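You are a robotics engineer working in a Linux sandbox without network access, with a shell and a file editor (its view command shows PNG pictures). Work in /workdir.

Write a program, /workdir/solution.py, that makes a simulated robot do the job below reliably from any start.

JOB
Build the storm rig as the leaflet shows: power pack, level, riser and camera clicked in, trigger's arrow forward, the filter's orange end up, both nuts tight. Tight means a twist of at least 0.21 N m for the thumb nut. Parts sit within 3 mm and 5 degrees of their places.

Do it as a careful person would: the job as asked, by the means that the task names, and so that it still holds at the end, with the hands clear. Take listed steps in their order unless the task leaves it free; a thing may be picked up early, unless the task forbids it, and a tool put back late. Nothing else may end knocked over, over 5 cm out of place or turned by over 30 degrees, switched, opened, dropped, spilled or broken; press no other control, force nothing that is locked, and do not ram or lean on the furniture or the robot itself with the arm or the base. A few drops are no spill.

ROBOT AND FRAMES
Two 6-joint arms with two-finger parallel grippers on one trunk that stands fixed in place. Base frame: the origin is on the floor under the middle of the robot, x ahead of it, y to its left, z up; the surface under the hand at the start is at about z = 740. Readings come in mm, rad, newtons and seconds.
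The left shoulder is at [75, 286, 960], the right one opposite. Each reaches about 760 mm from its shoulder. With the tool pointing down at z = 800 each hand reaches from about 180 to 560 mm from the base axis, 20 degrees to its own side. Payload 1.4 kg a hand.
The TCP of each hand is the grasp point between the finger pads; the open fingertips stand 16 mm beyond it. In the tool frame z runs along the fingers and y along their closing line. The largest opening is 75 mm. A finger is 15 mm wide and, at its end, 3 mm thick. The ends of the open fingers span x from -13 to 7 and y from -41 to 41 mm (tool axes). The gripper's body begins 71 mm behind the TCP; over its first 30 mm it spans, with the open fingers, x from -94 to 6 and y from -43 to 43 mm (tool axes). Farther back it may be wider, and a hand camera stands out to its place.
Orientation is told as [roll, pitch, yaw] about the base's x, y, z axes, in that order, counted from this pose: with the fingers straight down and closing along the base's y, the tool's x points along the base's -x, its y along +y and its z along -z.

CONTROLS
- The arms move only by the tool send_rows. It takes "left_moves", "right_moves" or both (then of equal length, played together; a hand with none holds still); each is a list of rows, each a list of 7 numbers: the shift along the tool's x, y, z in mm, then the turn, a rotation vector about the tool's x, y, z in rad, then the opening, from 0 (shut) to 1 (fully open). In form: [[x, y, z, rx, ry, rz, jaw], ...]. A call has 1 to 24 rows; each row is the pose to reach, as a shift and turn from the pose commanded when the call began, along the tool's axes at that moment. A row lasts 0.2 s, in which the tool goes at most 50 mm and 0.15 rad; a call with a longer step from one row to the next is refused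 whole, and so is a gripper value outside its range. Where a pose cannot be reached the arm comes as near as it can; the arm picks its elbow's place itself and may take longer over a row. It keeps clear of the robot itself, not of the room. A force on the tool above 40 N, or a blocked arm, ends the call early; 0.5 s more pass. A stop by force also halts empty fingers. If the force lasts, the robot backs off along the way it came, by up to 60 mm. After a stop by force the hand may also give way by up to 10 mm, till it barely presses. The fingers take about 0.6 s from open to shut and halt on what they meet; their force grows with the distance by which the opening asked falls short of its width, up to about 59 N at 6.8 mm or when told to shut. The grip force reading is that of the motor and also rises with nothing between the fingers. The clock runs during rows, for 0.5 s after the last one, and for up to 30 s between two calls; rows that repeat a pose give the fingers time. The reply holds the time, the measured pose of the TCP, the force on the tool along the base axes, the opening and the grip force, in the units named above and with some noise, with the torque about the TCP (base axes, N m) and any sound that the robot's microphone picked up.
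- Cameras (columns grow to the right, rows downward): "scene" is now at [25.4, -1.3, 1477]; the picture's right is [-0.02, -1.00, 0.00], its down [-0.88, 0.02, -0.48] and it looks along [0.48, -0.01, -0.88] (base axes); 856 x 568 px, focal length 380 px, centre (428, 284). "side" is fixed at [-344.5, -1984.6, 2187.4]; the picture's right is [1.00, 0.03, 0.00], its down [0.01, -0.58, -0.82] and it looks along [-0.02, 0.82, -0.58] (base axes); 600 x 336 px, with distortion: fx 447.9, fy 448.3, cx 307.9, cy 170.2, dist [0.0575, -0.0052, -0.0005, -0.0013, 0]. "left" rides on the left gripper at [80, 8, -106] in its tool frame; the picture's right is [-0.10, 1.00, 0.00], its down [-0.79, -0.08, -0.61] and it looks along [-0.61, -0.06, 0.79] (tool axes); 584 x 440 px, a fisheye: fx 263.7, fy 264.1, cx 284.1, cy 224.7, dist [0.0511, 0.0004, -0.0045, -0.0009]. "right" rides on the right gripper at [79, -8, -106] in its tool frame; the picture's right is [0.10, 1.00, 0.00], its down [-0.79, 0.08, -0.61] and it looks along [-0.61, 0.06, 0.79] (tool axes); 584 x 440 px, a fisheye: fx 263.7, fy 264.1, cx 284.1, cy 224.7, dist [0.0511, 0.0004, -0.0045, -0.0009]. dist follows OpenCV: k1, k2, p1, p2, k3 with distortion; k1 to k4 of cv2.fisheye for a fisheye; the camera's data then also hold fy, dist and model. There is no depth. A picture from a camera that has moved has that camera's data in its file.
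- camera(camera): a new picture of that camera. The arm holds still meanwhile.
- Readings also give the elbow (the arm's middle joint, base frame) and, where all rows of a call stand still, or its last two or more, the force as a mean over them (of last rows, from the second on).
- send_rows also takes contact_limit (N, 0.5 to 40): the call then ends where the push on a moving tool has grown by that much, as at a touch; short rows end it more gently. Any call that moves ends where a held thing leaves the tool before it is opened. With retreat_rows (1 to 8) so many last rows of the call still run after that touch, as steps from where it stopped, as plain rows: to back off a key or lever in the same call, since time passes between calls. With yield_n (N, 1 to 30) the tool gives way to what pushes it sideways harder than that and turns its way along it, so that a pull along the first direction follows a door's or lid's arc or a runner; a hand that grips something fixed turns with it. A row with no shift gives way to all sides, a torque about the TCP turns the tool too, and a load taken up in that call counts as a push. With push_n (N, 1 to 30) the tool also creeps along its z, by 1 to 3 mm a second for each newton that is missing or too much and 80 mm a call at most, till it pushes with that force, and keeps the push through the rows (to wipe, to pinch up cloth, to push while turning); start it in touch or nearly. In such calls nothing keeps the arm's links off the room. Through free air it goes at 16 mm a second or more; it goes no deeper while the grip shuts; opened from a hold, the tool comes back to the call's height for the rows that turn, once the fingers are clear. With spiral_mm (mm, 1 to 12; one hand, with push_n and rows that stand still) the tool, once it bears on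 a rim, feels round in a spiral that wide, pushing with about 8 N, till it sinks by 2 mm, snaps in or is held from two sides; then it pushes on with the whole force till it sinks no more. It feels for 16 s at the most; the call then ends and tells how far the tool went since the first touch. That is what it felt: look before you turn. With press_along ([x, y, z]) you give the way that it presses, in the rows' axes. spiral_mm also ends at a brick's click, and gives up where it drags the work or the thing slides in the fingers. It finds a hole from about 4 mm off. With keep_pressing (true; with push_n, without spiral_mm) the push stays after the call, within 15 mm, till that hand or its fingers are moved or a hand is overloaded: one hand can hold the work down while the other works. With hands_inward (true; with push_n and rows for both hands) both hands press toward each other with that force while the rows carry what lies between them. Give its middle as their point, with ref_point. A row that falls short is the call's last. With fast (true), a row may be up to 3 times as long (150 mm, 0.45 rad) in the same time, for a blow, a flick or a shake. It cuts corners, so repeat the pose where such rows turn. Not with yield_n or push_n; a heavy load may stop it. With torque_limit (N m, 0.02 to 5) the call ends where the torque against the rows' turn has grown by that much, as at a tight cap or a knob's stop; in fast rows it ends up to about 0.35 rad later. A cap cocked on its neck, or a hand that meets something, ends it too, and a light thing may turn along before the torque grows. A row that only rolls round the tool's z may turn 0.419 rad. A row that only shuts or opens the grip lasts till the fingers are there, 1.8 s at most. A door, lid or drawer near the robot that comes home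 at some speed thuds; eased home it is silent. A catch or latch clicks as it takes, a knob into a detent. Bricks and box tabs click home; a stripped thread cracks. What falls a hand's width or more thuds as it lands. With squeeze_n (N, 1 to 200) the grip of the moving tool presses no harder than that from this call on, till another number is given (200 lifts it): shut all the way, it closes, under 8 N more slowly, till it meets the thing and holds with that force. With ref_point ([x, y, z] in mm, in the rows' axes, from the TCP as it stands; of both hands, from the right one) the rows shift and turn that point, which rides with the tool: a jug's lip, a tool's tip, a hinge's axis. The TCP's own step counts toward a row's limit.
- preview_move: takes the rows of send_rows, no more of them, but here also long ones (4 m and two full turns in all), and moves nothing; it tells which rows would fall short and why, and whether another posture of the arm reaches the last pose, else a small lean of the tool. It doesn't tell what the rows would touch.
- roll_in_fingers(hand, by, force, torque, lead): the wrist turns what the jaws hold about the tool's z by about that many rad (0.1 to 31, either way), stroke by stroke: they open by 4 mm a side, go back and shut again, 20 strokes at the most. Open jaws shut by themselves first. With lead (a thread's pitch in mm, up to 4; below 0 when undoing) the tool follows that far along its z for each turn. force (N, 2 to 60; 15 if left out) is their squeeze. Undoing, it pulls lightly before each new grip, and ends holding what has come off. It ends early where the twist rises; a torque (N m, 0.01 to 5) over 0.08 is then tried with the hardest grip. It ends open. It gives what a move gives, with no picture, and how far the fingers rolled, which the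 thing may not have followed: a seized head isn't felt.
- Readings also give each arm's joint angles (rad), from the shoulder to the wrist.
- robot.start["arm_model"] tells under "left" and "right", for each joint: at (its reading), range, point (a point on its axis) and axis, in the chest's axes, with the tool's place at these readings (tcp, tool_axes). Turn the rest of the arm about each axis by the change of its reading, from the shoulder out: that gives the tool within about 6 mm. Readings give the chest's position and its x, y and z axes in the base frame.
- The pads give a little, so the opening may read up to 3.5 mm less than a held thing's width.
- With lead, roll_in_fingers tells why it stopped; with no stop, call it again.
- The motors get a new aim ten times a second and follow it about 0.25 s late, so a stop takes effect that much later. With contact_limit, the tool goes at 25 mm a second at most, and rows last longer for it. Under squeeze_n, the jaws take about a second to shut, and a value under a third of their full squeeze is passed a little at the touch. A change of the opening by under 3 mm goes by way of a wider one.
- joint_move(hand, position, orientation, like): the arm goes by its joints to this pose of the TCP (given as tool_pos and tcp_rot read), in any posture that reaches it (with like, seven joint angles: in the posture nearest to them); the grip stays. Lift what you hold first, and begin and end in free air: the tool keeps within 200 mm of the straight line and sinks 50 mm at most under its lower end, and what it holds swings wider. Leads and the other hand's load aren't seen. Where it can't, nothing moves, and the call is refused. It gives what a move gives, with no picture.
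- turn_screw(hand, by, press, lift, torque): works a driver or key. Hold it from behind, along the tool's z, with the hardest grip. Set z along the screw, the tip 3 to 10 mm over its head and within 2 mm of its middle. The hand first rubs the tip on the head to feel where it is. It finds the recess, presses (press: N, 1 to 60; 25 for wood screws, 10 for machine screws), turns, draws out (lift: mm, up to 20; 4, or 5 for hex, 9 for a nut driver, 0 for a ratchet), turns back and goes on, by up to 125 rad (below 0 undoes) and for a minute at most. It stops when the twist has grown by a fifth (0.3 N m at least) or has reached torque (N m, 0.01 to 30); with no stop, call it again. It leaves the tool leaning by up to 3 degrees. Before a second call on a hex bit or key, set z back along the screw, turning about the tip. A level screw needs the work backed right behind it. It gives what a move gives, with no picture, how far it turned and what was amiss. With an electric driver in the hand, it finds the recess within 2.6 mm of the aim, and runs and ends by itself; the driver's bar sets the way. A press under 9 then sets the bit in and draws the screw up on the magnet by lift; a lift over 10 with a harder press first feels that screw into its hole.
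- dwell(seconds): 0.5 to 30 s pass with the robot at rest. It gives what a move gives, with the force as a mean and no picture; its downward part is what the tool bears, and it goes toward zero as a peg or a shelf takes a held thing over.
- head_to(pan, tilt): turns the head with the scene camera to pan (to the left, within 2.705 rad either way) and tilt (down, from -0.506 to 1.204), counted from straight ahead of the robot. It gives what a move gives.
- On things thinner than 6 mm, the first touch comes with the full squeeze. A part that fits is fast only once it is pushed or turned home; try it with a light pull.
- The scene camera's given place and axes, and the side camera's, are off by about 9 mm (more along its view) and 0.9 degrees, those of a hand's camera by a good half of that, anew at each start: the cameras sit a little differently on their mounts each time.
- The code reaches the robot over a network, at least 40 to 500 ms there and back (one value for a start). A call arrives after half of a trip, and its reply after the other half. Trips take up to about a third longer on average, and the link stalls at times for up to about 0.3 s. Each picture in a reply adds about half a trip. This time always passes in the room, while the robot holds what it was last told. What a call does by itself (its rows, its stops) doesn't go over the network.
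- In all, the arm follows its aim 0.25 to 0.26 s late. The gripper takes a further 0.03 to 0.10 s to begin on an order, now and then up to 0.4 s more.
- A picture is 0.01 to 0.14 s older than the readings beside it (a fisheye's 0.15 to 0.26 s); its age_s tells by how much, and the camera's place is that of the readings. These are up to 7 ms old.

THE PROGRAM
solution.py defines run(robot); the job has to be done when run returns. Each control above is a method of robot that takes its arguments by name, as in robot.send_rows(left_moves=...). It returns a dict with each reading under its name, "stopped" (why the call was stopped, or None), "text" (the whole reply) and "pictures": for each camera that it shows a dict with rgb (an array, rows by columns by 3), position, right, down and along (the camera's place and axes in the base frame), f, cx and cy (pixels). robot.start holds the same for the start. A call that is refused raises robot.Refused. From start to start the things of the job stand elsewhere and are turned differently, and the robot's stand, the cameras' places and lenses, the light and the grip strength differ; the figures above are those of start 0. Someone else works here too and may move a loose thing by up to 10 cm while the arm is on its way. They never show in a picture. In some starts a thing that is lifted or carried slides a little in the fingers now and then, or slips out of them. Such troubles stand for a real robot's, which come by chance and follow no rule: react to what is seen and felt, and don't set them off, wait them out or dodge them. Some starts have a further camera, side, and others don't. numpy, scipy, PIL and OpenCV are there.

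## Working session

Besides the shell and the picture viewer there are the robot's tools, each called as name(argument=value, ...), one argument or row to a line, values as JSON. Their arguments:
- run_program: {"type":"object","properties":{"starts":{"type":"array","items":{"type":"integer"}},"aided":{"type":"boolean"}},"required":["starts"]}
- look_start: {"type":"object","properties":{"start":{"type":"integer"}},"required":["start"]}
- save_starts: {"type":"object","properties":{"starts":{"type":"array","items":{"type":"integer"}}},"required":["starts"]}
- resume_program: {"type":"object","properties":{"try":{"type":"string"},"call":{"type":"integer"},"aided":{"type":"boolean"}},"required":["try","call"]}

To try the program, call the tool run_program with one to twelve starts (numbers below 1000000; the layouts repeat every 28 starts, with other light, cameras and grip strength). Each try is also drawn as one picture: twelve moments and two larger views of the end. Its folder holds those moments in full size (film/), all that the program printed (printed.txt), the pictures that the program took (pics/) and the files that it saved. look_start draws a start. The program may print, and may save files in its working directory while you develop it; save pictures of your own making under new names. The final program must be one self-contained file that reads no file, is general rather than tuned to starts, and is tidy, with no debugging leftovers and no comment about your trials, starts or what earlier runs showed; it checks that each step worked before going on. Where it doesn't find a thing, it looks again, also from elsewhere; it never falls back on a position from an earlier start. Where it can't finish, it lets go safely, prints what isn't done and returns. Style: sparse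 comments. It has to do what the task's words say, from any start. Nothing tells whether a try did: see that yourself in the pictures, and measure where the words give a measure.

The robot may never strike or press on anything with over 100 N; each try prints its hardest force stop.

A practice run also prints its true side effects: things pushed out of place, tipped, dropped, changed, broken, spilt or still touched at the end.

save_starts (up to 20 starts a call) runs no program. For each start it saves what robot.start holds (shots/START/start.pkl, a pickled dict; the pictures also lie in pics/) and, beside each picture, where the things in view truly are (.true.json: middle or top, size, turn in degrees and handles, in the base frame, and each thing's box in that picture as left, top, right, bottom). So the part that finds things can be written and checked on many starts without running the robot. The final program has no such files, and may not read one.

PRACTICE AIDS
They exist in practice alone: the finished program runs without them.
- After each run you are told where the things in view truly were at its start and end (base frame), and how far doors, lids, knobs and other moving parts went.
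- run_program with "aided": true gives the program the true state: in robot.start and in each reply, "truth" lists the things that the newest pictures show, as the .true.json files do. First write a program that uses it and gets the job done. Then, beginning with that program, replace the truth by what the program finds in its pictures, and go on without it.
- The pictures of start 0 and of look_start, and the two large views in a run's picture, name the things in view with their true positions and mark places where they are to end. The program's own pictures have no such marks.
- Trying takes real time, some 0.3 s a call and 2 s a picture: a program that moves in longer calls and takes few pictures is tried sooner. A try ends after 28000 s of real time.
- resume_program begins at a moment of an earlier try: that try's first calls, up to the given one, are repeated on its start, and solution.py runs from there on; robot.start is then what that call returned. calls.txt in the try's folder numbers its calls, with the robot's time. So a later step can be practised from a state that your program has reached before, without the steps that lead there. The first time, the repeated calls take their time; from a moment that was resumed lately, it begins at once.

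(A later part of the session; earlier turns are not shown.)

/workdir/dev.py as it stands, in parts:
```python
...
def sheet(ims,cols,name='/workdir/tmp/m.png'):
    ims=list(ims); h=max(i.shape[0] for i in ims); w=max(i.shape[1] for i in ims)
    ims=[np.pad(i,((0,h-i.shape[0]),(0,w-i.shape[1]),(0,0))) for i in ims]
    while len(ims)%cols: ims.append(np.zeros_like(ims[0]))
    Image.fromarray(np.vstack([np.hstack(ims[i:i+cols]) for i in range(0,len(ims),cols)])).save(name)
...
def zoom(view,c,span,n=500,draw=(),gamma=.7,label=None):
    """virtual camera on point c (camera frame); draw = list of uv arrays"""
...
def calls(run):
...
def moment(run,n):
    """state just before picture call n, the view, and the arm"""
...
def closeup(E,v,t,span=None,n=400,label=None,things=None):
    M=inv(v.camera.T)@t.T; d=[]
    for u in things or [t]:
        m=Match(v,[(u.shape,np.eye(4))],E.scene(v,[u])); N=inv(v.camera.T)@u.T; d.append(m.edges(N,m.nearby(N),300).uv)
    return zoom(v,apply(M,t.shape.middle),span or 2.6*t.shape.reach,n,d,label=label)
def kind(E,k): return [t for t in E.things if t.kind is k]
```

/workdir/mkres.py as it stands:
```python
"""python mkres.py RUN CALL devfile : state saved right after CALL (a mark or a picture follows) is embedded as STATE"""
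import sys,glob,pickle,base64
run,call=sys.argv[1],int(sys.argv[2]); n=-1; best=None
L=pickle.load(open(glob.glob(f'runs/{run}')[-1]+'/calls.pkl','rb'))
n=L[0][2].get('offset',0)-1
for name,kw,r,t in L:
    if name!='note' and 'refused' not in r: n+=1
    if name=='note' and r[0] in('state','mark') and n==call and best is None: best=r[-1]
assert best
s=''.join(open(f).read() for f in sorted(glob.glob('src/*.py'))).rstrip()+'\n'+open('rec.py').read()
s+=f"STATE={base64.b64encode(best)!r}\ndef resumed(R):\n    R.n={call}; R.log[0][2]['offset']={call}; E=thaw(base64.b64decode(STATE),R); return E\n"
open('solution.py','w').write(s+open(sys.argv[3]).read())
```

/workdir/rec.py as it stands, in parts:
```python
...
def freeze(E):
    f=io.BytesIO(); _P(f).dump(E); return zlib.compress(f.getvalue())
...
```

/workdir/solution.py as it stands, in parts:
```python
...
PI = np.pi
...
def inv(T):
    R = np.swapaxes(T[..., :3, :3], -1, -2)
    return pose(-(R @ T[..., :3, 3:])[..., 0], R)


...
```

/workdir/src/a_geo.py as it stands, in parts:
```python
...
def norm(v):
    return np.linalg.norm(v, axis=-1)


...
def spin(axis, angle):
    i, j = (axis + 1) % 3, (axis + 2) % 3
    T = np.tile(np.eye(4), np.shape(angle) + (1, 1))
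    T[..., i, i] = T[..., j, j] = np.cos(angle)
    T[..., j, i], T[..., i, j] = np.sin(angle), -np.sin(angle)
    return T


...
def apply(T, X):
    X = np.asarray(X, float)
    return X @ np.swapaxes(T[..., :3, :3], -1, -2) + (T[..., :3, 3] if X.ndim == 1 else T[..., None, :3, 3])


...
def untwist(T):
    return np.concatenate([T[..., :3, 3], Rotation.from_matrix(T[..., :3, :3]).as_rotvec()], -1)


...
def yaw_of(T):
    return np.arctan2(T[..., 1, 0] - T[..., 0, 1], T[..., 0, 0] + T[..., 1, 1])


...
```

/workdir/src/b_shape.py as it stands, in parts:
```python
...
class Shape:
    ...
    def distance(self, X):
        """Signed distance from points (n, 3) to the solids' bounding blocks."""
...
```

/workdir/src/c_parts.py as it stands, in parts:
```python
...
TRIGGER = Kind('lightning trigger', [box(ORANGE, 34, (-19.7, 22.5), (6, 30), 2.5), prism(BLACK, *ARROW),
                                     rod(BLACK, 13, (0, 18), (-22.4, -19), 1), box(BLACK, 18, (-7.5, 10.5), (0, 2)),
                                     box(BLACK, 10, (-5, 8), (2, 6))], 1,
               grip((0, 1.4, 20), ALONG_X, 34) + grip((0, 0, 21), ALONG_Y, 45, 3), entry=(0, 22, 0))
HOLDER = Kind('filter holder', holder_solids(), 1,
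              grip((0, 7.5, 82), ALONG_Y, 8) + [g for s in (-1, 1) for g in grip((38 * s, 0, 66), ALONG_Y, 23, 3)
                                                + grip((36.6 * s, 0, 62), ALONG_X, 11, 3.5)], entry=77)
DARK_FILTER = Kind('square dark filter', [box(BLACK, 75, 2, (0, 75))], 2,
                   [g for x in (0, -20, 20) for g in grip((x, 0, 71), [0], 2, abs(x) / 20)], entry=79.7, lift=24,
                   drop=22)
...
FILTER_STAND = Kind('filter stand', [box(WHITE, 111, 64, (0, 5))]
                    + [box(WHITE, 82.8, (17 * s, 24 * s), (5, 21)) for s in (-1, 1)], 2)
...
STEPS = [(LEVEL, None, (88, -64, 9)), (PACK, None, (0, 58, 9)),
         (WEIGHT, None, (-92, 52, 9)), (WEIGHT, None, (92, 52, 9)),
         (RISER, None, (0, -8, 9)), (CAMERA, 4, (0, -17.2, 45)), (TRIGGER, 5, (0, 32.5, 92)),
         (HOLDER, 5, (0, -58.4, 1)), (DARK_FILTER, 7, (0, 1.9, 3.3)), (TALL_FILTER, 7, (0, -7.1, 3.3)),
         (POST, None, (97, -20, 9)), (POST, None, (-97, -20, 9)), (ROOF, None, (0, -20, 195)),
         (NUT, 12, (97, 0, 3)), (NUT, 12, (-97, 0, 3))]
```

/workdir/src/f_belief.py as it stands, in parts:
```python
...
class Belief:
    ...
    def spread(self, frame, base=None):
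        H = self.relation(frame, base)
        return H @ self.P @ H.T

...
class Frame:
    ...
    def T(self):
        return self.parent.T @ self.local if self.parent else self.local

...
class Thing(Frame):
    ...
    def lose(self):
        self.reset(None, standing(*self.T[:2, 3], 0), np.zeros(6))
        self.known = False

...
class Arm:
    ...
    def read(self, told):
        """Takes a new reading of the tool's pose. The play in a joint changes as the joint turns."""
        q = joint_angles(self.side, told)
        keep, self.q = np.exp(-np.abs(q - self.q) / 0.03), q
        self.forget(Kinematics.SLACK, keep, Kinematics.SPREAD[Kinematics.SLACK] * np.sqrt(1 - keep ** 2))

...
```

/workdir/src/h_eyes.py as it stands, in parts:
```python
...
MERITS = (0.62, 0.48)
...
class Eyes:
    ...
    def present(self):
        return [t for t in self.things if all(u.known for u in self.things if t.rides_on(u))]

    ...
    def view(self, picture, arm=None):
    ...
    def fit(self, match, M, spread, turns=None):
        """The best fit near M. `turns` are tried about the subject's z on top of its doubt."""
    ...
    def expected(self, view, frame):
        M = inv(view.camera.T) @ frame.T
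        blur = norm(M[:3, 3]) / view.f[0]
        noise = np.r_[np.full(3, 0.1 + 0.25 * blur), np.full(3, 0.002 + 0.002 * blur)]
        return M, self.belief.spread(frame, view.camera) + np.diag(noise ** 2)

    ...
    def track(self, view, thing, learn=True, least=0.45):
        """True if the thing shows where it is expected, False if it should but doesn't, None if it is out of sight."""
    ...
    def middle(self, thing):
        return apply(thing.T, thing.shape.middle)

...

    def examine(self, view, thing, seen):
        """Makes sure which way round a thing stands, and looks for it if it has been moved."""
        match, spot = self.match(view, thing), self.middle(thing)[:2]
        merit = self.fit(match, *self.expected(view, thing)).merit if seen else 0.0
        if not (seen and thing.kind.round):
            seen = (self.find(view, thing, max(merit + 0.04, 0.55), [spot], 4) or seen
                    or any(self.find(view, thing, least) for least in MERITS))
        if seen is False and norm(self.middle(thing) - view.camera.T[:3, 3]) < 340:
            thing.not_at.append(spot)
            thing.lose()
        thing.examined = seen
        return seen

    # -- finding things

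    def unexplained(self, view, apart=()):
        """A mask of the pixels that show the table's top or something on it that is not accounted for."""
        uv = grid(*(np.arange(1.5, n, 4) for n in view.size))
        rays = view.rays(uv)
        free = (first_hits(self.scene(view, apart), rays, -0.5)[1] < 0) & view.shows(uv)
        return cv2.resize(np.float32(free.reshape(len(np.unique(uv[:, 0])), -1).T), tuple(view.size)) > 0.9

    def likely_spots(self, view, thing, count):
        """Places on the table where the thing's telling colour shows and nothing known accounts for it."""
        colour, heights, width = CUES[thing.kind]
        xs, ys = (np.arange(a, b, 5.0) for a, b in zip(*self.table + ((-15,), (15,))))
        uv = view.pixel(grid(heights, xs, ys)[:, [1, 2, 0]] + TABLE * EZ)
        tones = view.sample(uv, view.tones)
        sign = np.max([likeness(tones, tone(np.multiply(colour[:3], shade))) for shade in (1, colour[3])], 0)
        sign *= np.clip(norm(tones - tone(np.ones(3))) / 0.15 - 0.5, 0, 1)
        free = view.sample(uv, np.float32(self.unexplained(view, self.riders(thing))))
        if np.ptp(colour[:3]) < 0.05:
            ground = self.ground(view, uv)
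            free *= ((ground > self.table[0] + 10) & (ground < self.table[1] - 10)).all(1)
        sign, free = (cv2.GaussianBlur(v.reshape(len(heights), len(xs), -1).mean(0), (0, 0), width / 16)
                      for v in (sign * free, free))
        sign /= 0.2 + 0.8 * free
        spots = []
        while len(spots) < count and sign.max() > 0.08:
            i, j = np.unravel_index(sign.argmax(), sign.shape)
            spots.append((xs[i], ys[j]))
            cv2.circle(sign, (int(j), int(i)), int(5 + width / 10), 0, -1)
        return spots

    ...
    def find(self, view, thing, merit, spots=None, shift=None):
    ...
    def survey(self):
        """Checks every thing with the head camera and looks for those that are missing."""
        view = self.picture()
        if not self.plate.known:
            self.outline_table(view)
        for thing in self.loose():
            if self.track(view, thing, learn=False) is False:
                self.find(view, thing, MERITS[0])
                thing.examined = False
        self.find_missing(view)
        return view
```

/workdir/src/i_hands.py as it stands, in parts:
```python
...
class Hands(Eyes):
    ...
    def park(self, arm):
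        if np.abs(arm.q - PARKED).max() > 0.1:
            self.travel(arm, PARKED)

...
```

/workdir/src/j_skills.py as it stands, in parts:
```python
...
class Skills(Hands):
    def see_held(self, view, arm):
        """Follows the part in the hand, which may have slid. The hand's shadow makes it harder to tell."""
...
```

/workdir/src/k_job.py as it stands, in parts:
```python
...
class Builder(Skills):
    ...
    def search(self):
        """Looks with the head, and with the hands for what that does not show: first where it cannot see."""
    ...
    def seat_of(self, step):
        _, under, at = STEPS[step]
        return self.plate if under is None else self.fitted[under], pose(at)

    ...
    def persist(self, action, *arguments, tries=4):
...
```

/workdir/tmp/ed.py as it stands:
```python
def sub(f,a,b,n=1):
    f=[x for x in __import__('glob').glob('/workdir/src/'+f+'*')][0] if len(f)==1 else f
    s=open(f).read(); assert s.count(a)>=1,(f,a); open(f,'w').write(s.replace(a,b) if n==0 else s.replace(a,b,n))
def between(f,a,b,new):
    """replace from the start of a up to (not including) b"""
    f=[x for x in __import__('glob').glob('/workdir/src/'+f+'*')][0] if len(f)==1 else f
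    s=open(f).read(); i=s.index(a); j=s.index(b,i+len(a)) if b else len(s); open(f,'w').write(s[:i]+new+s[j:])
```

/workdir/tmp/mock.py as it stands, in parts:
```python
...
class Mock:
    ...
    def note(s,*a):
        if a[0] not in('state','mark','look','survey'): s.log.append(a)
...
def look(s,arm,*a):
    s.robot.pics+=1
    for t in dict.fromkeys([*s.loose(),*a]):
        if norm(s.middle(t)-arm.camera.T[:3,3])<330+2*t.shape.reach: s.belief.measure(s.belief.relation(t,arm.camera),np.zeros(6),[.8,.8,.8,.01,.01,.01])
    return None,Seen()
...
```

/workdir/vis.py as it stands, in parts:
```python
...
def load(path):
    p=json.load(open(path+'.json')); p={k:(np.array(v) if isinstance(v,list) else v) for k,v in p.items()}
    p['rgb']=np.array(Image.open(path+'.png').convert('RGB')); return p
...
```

View /workdir/tmp/m.png

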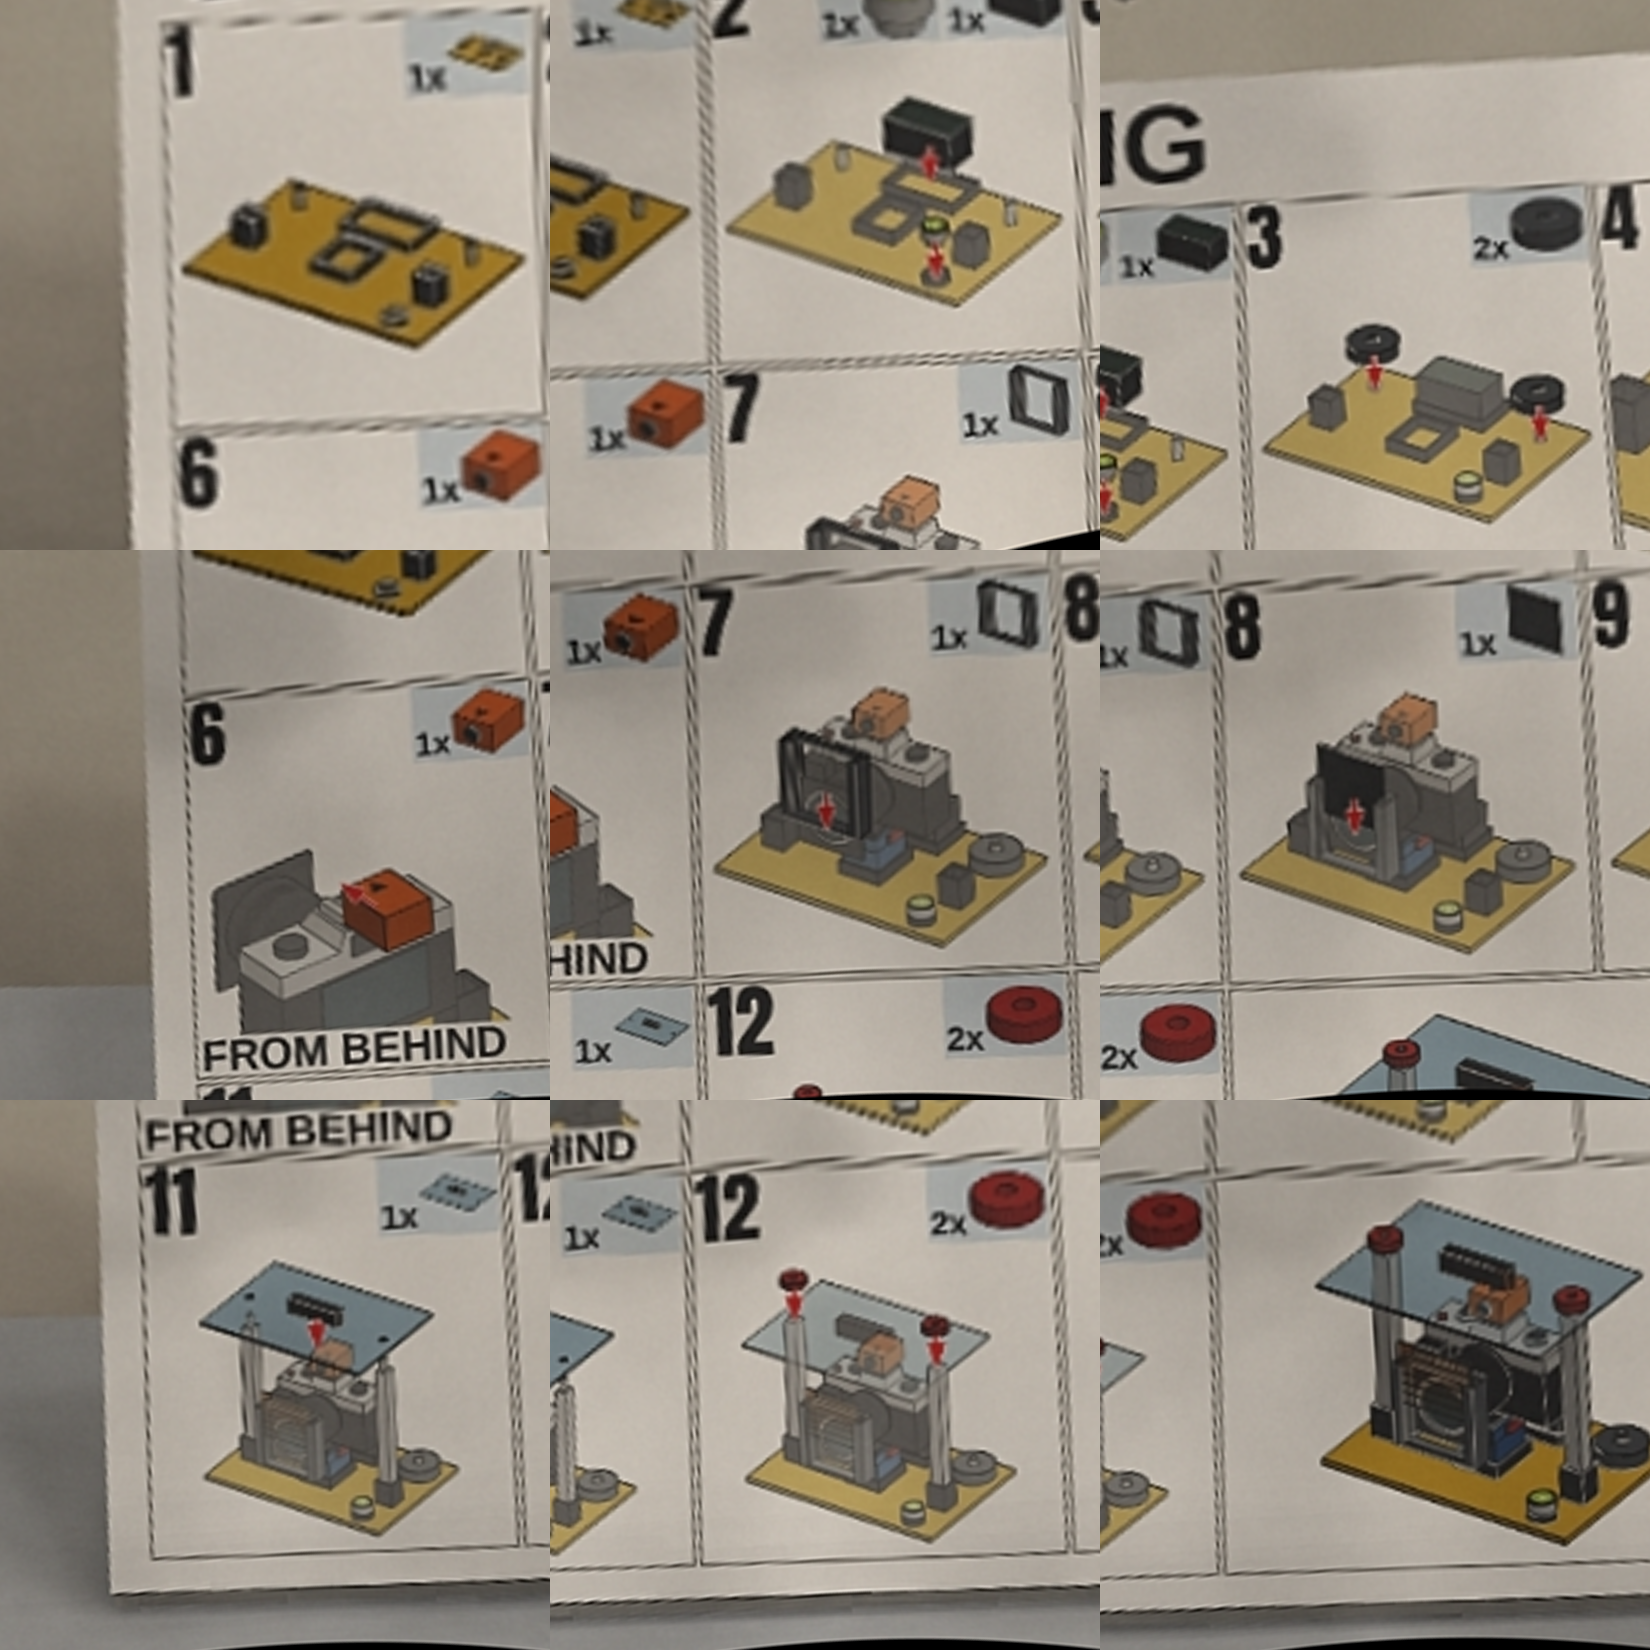

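```bash
cd /workdir && cat > tmp/x_t.py <<'E'
def main(R):
    E=resumed(R)
    for t in E.things: t.not_at=[]
    for a in E.arms: a.grip=None
    for step in range(6,13):
        E.note('mark',step,R.n,freeze(E)); E.persist(E.fit_part,step,tries=1)
    E.note('mark',step+1,R.n,freeze(E))
E
python mkres.py 020_start1 220 tmp/x_t.py; python - <<'E'
import pickle
L=pickle.load(open('/workdir/runs/020_start1/calls.pkl','rb'))
r=[l for l in L if l[0]=='camera'][-1][2]
for t in r['truth']: print(t)
E
```

```text
{'name': 'ground plate', 'centre': [327.0, -102.0, 760.0], 'size': [250.0, 170.0, 41.0], 'yaw': -74.0, 'tilt': 0, 'foot_top_z': [740.0, 781.0]}
{'name': 'lightning trigger', 'centre': [566.0, -385.0, 755.0], 'size': [34.0, 45.0, 30.0], 'yaw': 86.0, 'tilt': 0, 'foot_top_z': [740.0, 770.0]}
{'name': 'filter holder', 'centre': [254.0, -511.0, 781.0], 'size': [84.0, 23.0, 83.0], 'yaw': -28.0, 'tilt': 0, 'foot_top_z': [740.0, 823.0]}
{'name': 'square dark filter', 'centre': [364.0, -480.0, 782.0], 'size': [75.0, 2.0, 75.0], 'yaw': -90.0, 'tilt': 2, 'foot_top_z': [745.0, 820.0]}
{'name': 'tall graduated filter', 'centre': [405.0, -480.0, 795.0], 'size': [75.0, 2.0, 100.0], 'yaw': -90.0, 'tilt': 2, 'foot_top_z': [745.0, 845.0]}
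{'name': 'round weight', 'centre': [353.0, 1.0, 757.0], 'size': [50.0, 50.0, 16.0], 'yaw': 80.0, 'tilt': 0, 'foot_top_z': [749.0, 765.0]}
{'name': 'round weight', 'centre': [402.0, -176.0, 757.0], 'size': [50.0, 50.0, 16.0], 'yaw': 152.0, 'tilt': 0, 'foot_top_z': [749.0, 765.0]}
{'name': 'roof post', 'centre': [455.0, 320.0, 847.0], 'size': [16.0, 16.0, 204.0], 'yaw': -90.0, 'tilt': 0, 'foot_top_z': [745.0, 949.0]}
{'name': 'roof post', 'centre': [455.0, 250.0, 847.0], 'size': [16.0, 16.0, 204.0], 'yaw': -90.0, 'tilt': 0, 'foot_top_z': [745.0, 949.0]}
{'name': 'rain roof', 'centre': [295.0, 212.0, 752.0], 'size': [230.0, 160.0, 24.0], 'yaw': 158.0, 'tilt': 0, 'foot_top_z': [740.0, 764.0]}
{'name': 'camera riser', 'centre': [320.0, -106.0, 775.0], 'size': [52.0, 66.0, 52.0], 'yaw': -74.0, 'tilt': 0, 'foot_top_z': [749.0, 801.0]}
{'name': 'power pack', 'centre': [383.0, -86.0, 769.0], 'size': [71.0, 39.0, 40.0], 'yaw': -75.0, 'tilt': 0, 'foot_top_z': [749.0, 789.0]}
{'name': 'bubble level', 'centre': [289.0, -204.0, 759.0], 'size': [25.0, 25.0, 19.0], 'yaw': 112.0, 'tilt': 0, 'foot_top_z': [749.0, 768.0]}
{'name': 'silver camera', 'centre': [302.0, -109.0, 843.0], 'size': [124.0, 104.0, 97.0], 'yaw': -74.0, 'tilt': 0, 'foot_top_z': [794.0, 891.0]}
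{'name': 'thumb nut', 'centre': [200.0, 56.0, 747.0], 'size': [30.0, 30.0, 14.0], 'yaw': -87.0, 'tilt': 0, 'foot_top_z': [740.0, 754.0]}
{'name': 'thumb nut', 'centre': [294.0, -447.0, 747.0], 'size': [30.0, 30.0, 14.0], 'yaw': -77.0, 'tilt': 0, 'foot_top_z': [740.0, 754.0]}
```

resume_program(
  try="020_start1",
  call=220,
  aided=true,
)

```text
start 1: the program ran to its end; ended at 601 s after 74 calls; force stops 0; side effects: none; picture: runs/021_start1/film.png
truly, at the start (base frame, mm): ground plate middle [353.0, -58.0, 760.0], turned -91.0 degrees; lightning trigger middle [566.0, -385.0, 755.0], turned 86.0 degrees; filter holder middle [254.0, -511.0, 781.0], turned -28.0 degrees; square dark filter middle [364.0, -480.0, 782.0], turned -90.0 degrees; tall graduated filter middle [405.0, -480.0, 795.0], turned -90.0 degrees; round weight middle [325.0, 385.0, 748.0], turned -135.0 degrees; round weight middle [584.0, 238.0, 748.0], turned -103.0 degrees; roof post middle [455.0, 320.0, 847.0], turned -90.0 degrees; roof post middle [455.0, 250.0, 847.0], turned -90.0 degrees; rain roof middle [295.0, 212.0, 752.0], turned 158.0 degrees; camera riser middle [219.0, -316.0, 766.0], turned 125.0 degrees; power pack middle [489.0, -217.0, 760.0], turned -119.0 degrees; bubble level middle [494.0, -5.0, 750.0], turned -119.0 degrees; silver camera middle [360.0, -301.0, 788.0], turned -91.0 degrees; thumb nut middle [200.0, 56.0, 747.0], turned -87.0 degrees; thumb nut middle [294.0, -447.0, 747.0], turned -77.0 degrees
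truly, at the end (base frame, mm): ground plate middle [327.0, -102.0, 760.0], turned -74.0 degrees; lightning trigger middle [335.0, -100.0, 901.0], turned -74.0 degrees; filter holder middle [247.0, -125.0, 838.0], turned -74.0 degrees; square dark filter middle [364.0, -480.0, 782.0], turned -90.0 degrees; tall graduated filter middle [405.0, -480.0, 795.0], turned -90.0 degrees; round weight middle [353.0, 1.0, 757.0], turned 80.0 degrees; round weight middle [402.0, -176.0, 757.0], turned 152.0 degrees; roof post middle [455.0, 320.0, 847.0], turned -90.0 degrees; roof post middle [455.0, 250.0, 847.0], turned -90.0 degrees; rain roof middle [295.0, 212.0, 752.0], turned 158.0 degrees; camera riser middle [320.0, -106.0, 775.0], turned -74.0 degrees; power pack middle [383.0, -86.0, 769.0], turned -75.0 degrees; bubble level middle [289.0, -204.0, 759.0], turned 112.0 degrees; silver camera middle [302.0, -109.0, 843.0], turned -74.0 degrees; thumb nut middle [200.0, 56.0, 747.0], turned -87.0 degrees; thumb nut middle [294.0, -447.0, 747.0], turned -77.0 degrees
cpu 24 calls 294 ["('CRASH', ('the square dark filter does not stand as expected',))"]
```

```bash
cd /workdir && python show.py '021*' 2 | cut -c1-230
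```

```text
== 021_start1
220 step 6 lightning trigger right 44.0 2.0 True
222 look trig0.73/5
224 look trig0.60/3
225 r 7 {'contact_limit': 14} [563.1 -384.2 767.7] F [-2. 1. 2.] w 51.9 
229 look !stan0.43/5 plat0.51/1 filt0.61/14 filt0.67/5 FOUND stan 898mm 3deg
229 held trig0.64/7
231 r 6 {'contact_limit': 5} [503.4 -580. 766.6] F [3. -3. -0.] w 33.0 stopped in row 2 (right hand): the force on the tool changed by as much as was asked; the commanded pose now lies on the row's line, as far along as the tool g
234 look plat0.54/1 trig0.69/5 nut0.77/2
234 step 6 lightning trigger right 0.0 0.7 False
237 look hold0.62/3 trig0.73/3 !nut0.00/0
240 look trig0.69/9 hold0.50/1
241 r 7 {'contact_limit': 14} [499.6 -579.5 768.6] F [-1. 1. 0.] w 52.1 
242 r 3 {'contact_limit': 14} [497.2 -576.5 762. ] F [3. -3. -0.] w 52.1 
243 r 3 {'contact_limit': 14} [500.3 -579.2 768.8] F [-3. 2. 0.] w 52.1 
244 r 3 {'contact_limit': 14} [497.1 -577.2 766.3] F [-3. 1. -0.] w 52.1 
249 look plat0.72/2 roof0.82/0 nut0.79/1 came0.61/2
249 held trig0.58/6
252 look plat0.75/5 came0.71/1
252 held trig0.54/1
257 look plat0.73/1 came0.71/1
257 held trig0.50/0
257 aimed [0.1 25.5 1.6]
259 r 11 {'contact_limit': 6} [337.4 -96.5 913.8] F [2. 1. 2.] w 33.2 
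259 lowered [-0.1 1.2 -0.7]
260 r 8 {'push_n': 12} [331.8 -97.1 913.9] F [10. 3. 4.] w 33.2 
260 pressed [-1. -2.3 -0.9]
261 look plat0.77/17 roof0.69/2 nut0.74/3 came0.80/2
261 held trig0.60/4
261 seen [0.2 1.3 -0.7]
262 r 5 {'yield_n': 1.5} [331.8 -97.1 913.9] F [9. 2. 4.] w 33.0 
265 look plat0.78/2 roof0.58/2 trig0.86/8
265 left [0.1 1.8 -0.5] []
265 step 7 filter holder right 0.0 1.9 False
267 look plat0.73/2 hold0.79/1
269 look plat0.65/1 hold0.71/1
270 r 7 {'contact_limit': 14} [254.3 -509.5 827.9] F [-1. 0. 2.] w 26.0 
274 look plat0.72/0 came0.74/1
274 held hold0.65/3
278 look plat0.71/0 came0.72/1
278 held hold0.68/0
281 look plat0.69/1 came0.71/1
281 held hold0.64/0
281 aimed [-0.7 -1.2 79.6]
284 r 15 {'contact_limit': 6} [251.1 -119.8 916.3] F [0. -0. -0.] w 7.6 
285 r 14 {'contact_limit': 6} [251.5 -120.1 884. ] F [0. -0. 1.] w 7.6 stopped in row 13 (right hand): the force on the tool changed by as much as was asked; the commanded pose now lies on the row's line, as far along as the tool 
285 lowered [-0.2 1. 2.6]
286 r 8 {'push_n': 12} [251. -120. 883.] F [-1. -4. 12.] w 7.6 
286 pressed [-0.8 0.4 1.7]
287 look plat0.63/1 came0.58/2
287 held hold0.64/1
287 seen [-0.5 0.3 2.1]
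288 r 5 {'yield_n': 1.5} [251. -120. 883.] F [-1. -2. 12.] w 7.6 
291 look plat0.68/1 hold0.77/5
291 left [0. 0.2 2.3] []
291 step 8 square dark filter left 20.0 1.8 False
294 look !stan0.07/9 stan0.62/4 !filt0.00/0 !filt0.03/9 post0.79/1
294 PRINT Setback: the square dark filter does not stand as expected.
294 CRASH ('the square dark filter does not stand as expected',)
```

View /workdir/runs/021_start1/film.png

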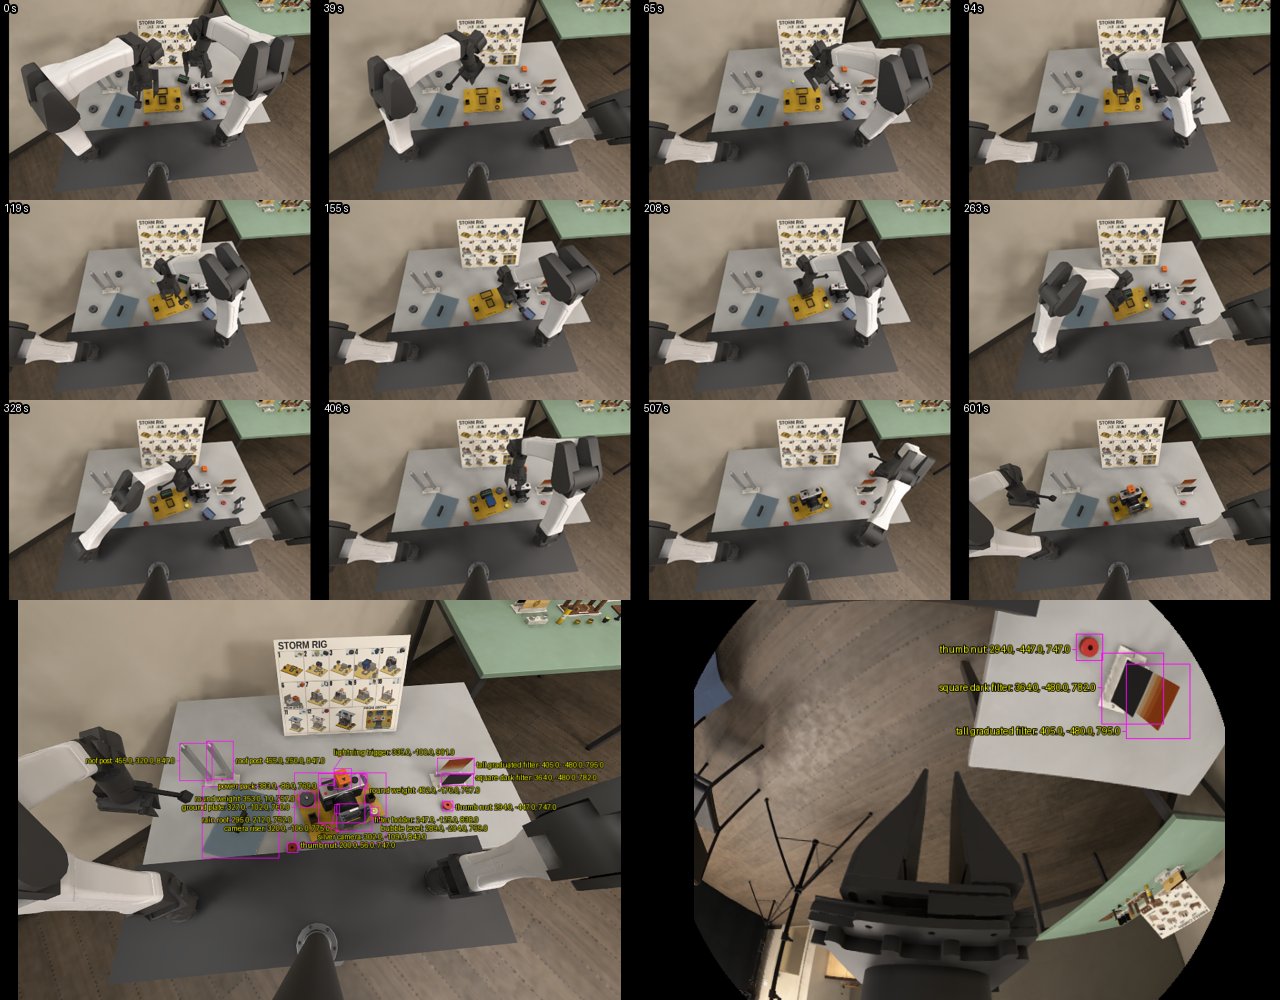

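```bash
cd /workdir && cat > tmp/e1.py <<'E'
exec(open('tmp/ed.py').read())
between('h','    def examine(','    # -- finding things','''    def examine(self, view, thing, seen):
        """Makes sure which way round a thing stands, and looks for it near by if it has been moved."""
        if thing.examined and not thing.kind.grips:
            return None
        match, spot = self.match(view, thing), self.middle(thing)[:2]
        merit = self.fit(match, *self.expected(view, thing)).merit if seen else 0.0
        if not (seen and thing.kind.round):
            seen = self.find(view, thing, max(merit + 0.04, 0.55), [spot], 4) or seen
        if not seen:
            spots = [other for other in self.likely_spots(view, thing, 8) if norm(other - spot) < 160]
            seen = any(self.find(view, thing, least, spots) for least in MERITS)
        if not seen and norm(self.middle(thing) - view.camera.T[:3, 3]) < 340:
            thing.not_at.append(spot)
            thing.lose()
        thing.examined = seen
        return seen

''')
sub('h',"""        sign /= 0.2 + 0.8 * free
""","""        sign /= 0.2 + 0.8 * free
        if view.camera is not self.head:
            sign *= np.hypot(xs[:, None] - view.camera.T[0, 3], ys - view.camera.T[1, 3]) < 420
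""")
sub('h',"if self.track(view, thing, learn=False) is False:","if (thing.kind.grips or not thing.examined) and self.track(view, thing, learn=False) is False:")
sub('c',"(TRIGGER, 5, (0, 32.5, 92))","(TRIGGER, 5, (0, 34, 92))")
sub('c',"(HOLDER, 5, (0, -58.4, 1))","(HOLDER, 5, (0, -58.2, 3))")
sub('c',"ALONG_X, 11, 3.5)], entry=77)","ALONG_X, 11, 3.5)], entry=75)")
E
python tmp/e1.py; cat > tmp/x_t.py <<'E'
def main(R):
    E=resumed(R)
    st=[t for t in E.things if t.kind is FILTER_STAND][0]; st.lose(); E.park(E.arms[1]); E.search()
    for step in range(8,13):
        E.note('mark',step,R.n,freeze(E)); E.persist(E.fit_part,step,tries=1)
    E.note('mark',step+1,R.n,freeze(E))
E
python mkres.py 021_start1 291 tmp/x_t.py
```

```text
(no output)
```

resume_program(
  try="021_start1",
  call=291,
  aided=true,
)

```text
start 1: the program ran to its end; ended at 664 s after 29 calls; force stops 0; side effects: rig dark is still touched; picture: runs/022_start1/film.png
truly, at the start (base frame, mm): ground plate middle [353.0, -58.0, 760.0], turned -91.0 degrees; lightning trigger middle [566.0, -385.0, 755.0], turned 86.0 degrees; filter holder middle [254.0, -511.0, 781.0], turned -28.0 degrees; square dark filter middle [364.0, -480.0, 782.0], turned -90.0 degrees; tall graduated filter middle [405.0, -480.0, 795.0], turned -90.0 degrees; round weight middle [325.0, 385.0, 748.0], turned -135.0 degrees; round weight middle [584.0, 238.0, 748.0], turned -103.0 degrees; roof post middle [455.0, 320.0, 847.0], turned -90.0 degrees; roof post middle [455.0, 250.0, 847.0], turned -90.0 degrees; rain roof middle [295.0, 212.0, 752.0], turned 158.0 degrees; camera riser middle [219.0, -316.0, 766.0], turned 125.0 degrees; power pack middle [489.0, -217.0, 760.0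], turned -119.0 degrees; bubble level middle [494.0, -5.0, 750.0], turned -119.0 degrees; silver camera middle [360.0, -301.0, 788.0], turned -91.0 degrees; thumb nut middle [200.0, 56.0, 747.0], turned -87.0 degrees; thumb nut middle [294.0, -447.0, 747.0], turned -77.0 degrees
truly, at the end (base frame, mm): ground plate middle [327.0, -102.0, 760.0], turned -74.0 degrees; lightning trigger middle [335.0, -100.0, 901.0], turned -74.0 degrees; filter holder middle [247.0, -124.0, 838.0], turned -74.0 degrees; square dark filter middle [245.0, -119.0, 927.0], turned 103.0 degrees; tall graduated filter middle [405.0, -480.0, 795.0], turned -90.0 degrees; round weight middle [353.0, 1.0, 757.0], turned 80.0 degrees; round weight middle [402.0, -176.0, 757.0], turned 152.0 degrees; roof post middle [455.0, 320.0, 847.0], turned -90.0 degrees; roof post middle [455.0, 250.0, 847.0], turned -90.0 degrees; rain roof middle [295.0, 212.0, 752.0], turned 158.0 degrees; camera riser middle [320.0, -106.0, 775.0], turned -74.0 degrees; power pack middle [383.0, -86.0, 769.0], turned -75.0 degrees; bubble level middle [289.0, -204.0, 759.0], turned 112.0 degrees; silver camera middle [302.0, -109.0, 843.0], turned -74.0 degrees; thumb nut middle [200.0, 56.0, 747.0], turned -87.0 degrees; thumb nut middle [294.0, -447.0, 747.0], turned -77.0 degrees
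cpu 6 calls 320 ["('CRASH', ('the square dark filter did not go home',))"]
```

```bash
cd /workdir && python show.py '022*' 2 | cut -c1-200
```

```text
== 022_start1
293 survey plat0.74/3 roof0.87/2 leaf0.90/14 nut0.82/1 +nut +stan
293 step 8 square dark filter right 0.0 1.4 False
295 look stan0.62/2 nut0.87/0 filt0.56/2 filt0.51/1
297 look stan0.61/9 nut0.83/1 filt0.52/3 filt0.55/3
298 r 7 {'contact_limit': 14} [359.6 -482. 822.2] F [0. 0. 1.] w 19.6 
303 look plat0.78/2 roof0.97/0 hold0.77/1
303 held filt0.48/10
306 look plat0.72/3 roof0.83/3 hold0.74/1
306 held filt0.49/13
311 look plat0.75/1 roof0.83/1 hold0.73/0
311 held filt0.28/21
311 aimed [0.6 -0.2 83.5]
316 r 23 {'contact_limit': 6} [250. -115.6 957.2] F [-2. 0. 1.] w 0.8 stopped in row 4 (right hand): the force on the tool changed by as much as was asked; the commanded pose now lies on the row's lin
316 lowered [-0.1 0.5 77.8]
317 r 6 {'push_n': 10, 'spiral_mm': 3} [249.4 -114.5 955.2] F [-0. -2. 8.] w 1.0 the right tool went since the first touch: [0.0, 0.7, -0.8]
317 spiral [-1.1 0. 75.8]
318 look plat0.71/2 roof0.81/1 hold0.69/2
318 held filt0.75/7
318 seen [1. 1.7 76.9]
320 PRINT Setback: the square dark filter did not go home.
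320 CRASH ('the square dark filter did not go home',)
```

```bash
cd /workdir && cat > tmp/v.py <<'E'
"""python tmp/v.py RUN call[:span] ... : held part and base, as believed after the look"""
exec(open('dev.py').read())
ims=[]
for a in sys.argv[2:]:
    n,span=(list(map(int,a.split(':')))+[0])[:2]
    E,arm,r=moment(sys.argv[1],n)
    if arm.held:
        step=max([s for s in range(len(STEPS)) if STEPS[s][0] is arm.held.kind and s not in E.fitted][:1]); base=E.seat_of(step)[0]
        v,seen=E.look(arm,base); E.see_held(v,arm); ts=[arm.held,base]
    else:
        v,seen=E.look(arm); t=min(E.present(),key=lambda t:t.shape.distance(apply(inv(t.T),arm.T[None,:3,3]))[0]); ts=[t]
    ims.append(closeup(E,v,ts[0],span or None,500,n,ts)); print(n,TR)
sheet(ims,min(3,len(ims)))
E
python tmp/v.py 022_start1 297:170 303:170 306:170 311:170 318:170
```

```text
297 ['stan0.61/9', 'nut0.83/1', 'filt0.52/3', 'filt0.55/3']
303 ['filt0.48/10']
306 ['filt0.49/13']
311 ['filt0.28/21']
318 ['filt0.75/7']
```

View /workdir/tmp/m.png

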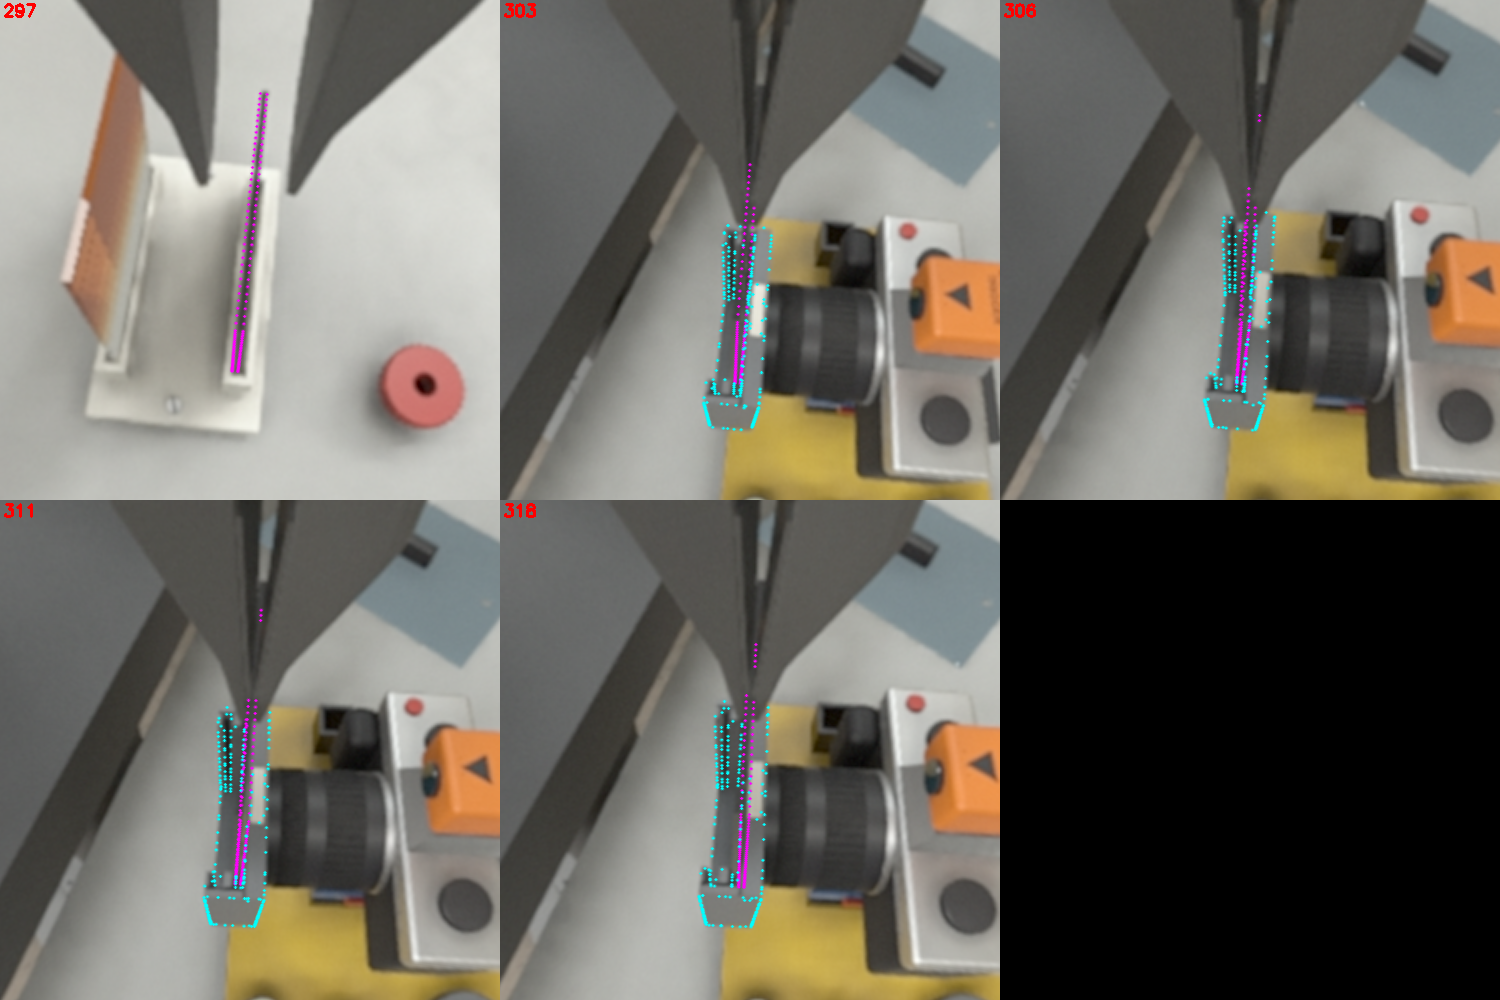

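```bash
cd /workdir && cat > tmp/w.py <<'E'
exec(open('dev.py').read())
ims=[]
for n in (295,297,303,306,311,318):
    E,arm,r=moment('022_start1',n)
    f=kind(E,DARK_FILTER)[0]; h=kind(E,HOLDER)[0]
    a=untwist(inv(h.T)@f.T@spin(2,PI)); 
    v,seen=E.look(arm,h) if arm.held else E.look(arm,f)
    b=untwist(inv(h.T)@f.T@spin(2,PI))
    if arm.held: E.see_held(v,arm)
    c=untwist(inv(h.T)@f.T@spin(2,PI)); k=np.r_[1,1,1,57.3,57.3,57.3]
    print(n,a*k,b*k,c*k,'grasp',untwist(arm.grasp.local)*k,arm.opening,np.sqrt(np.diag(E.belief.spread(f,h)))*k)
    print('   ',[(t['centre'],t['yaw'],t['tilt'],t['foot_top_z']) for t in r['truth'] if 'dark' in t['name'] or 'holder' in t['name']],apply(f.T,f.shape.middle),np.degrees(yaw_of(f.T)),apply(h.T,h.shape.middle),np.degrees(yaw_of(h.T)))
    if n in(303,311,318): ims.append(zoom(v,apply(inv(v.camera.T)@h.T,(0,0,90)),110,530,gamma=.5,label=n))
for n in (267,269,291):
    E,arm,r=moment('021_start1',n); h=kind(E,HOLDER)[0]; v,_=E.look(arm,h)
    ims.append(zoom(v,apply(inv(v.camera.T)@h.T,(0,0,70)),110,530,gamma=.5,label=n))
sheet(ims,3)
E
python tmp/w.py
```

```text
295 [373.82  16.12 -51.49   0.27   3.22 164.36] [373.84  16.03 -51.46   0.13   3.   164.51] [373.84  16.03 -51.46   0.13   3.   164.51] grasp [ 0.18  0.15 -2.99 -0.59  0.01  0.06] 19.6 [1.08 1.83 2.12 0.3  0.37 0.35]
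    [([247.0, -125.0, 838.0], -74.0, 1, [796.0, 879.0]), ([364.0, -480.0, 782.0], -90.0, 2, [745.0, 820.0])] [ 357.31 -476.66  782.7 ] -90.1597261128368 [ 242.15 -120.73  838.71] -74.6877176510631
297 [373.84  16.03 -51.46   0.13   3.   164.51] [374.11  15.81 -51.49   0.05   2.79 164.36] [374.11  15.81 -51.49   0.05   2.79 164.36] grasp [ 0.18  0.15 -2.99 -0.59  0.01  0.05] 19.6 [1.04 1.8  2.12 0.28 0.37 0.33]
    [([247.0, -125.0, 838.0], -74.0, 1, [796.0, 879.0]), ([364.0, -480.0, 782.0], -90.0, 2, [745.0, 820.0])] [ 357.16 -477.02  782.7 ] -90.30754149947556 [ 242.2  -120.8   838.71] -74.68157430871747
303 [ -0.13   0.41 104.75  -0.04   0.04   0.03] [  0.09   0.29 105.3   -0.19   0.12  -0.12] [  0.69   1.29 105.36   0.21  -0.1    1.06] grasp [ 0.01 -0.43  0.11  0.41  0.49 -1.15] 0.8 [1.63 0.54 1.32 0.29 0.92 0.45]
    [([247.0, -125.0, 838.0], -74.0, 1, [796.0, 879.0]), ([246.0, -125.0, 940.0], 106.0, 1, [902.0, 977.0])] [ 243.12 -121.34  939.76] 106.40604906423303 [ 242.29 -120.77  838.43] -74.64818426532939
306 [-0.21  2.01 88.47  0.03  0.3   0.03] [-1.36  1.27 88.55 -0.09  0.38  0.23] [-0.49  0.52 88.53 -0.56  0.07  1.5 ] grasp [ 0.43 -0.33  0.12 -0.06  0.81 -2.39] 0.8 [1.47 0.42 1.28 0.23 0.9  0.31]
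    [([247.0, -125.0, 838.0], -74.0, 1, [796.0, 879.0]), ([246.0, -123.0, 923.0], 105.0, 1, [885.0, 961.0])] [ 242.83 -120.31  922.91] 106.83400108059959 [ 242.34 -120.81  838.42] -74.6673204771567
311 [-0.64  1.92 86.46 -0.1  -0.02 -0.05] [-0.8   2.26 86.71 -0.09  0.08 -0.12] [ 0.58  1.65 86.82 -0.37 -0.57 -0.65] grasp [ 0.92 -0.14  0.01 -0.32  1.47 -1.87] 0.8 [1.5  0.4  1.29 0.21 0.93 0.3 ]
    [([247.0, -125.0, 838.0], -74.0, 1, [796.0, 879.0]), ([247.0, -123.0, 921.0], 103.0, 1, [883.0, 959.0])] [ 244.03 -120.72  921.23] 104.68354677049341 [ 242.38 -120.83  838.43] -74.66637366697545
318 [-1.06  1.94 79.07 -0.1  -0.16 -0.46] [-1.32  2.19 79.58 -0.09  0.02 -0.32] [ 1.05  3.59 80.2   1.12 -2.2   0.61] grasp [ 0.23  0.16 -0.51  0.92  3.67 -2.83] 1.0 [12.85  0.41  5.15  0.24  8.57  0.41]
    [([247.0, -124.0, 838.0], -74.0, 1, [796.0, 880.0]), ([247.0, -121.0, 914.0], 104.0, 2, [876.0, 953.0])] [ 244.79 -119.63  914.71] 105.8914204989434 [ 242.35 -120.75  838.53] -74.70614552954605
```

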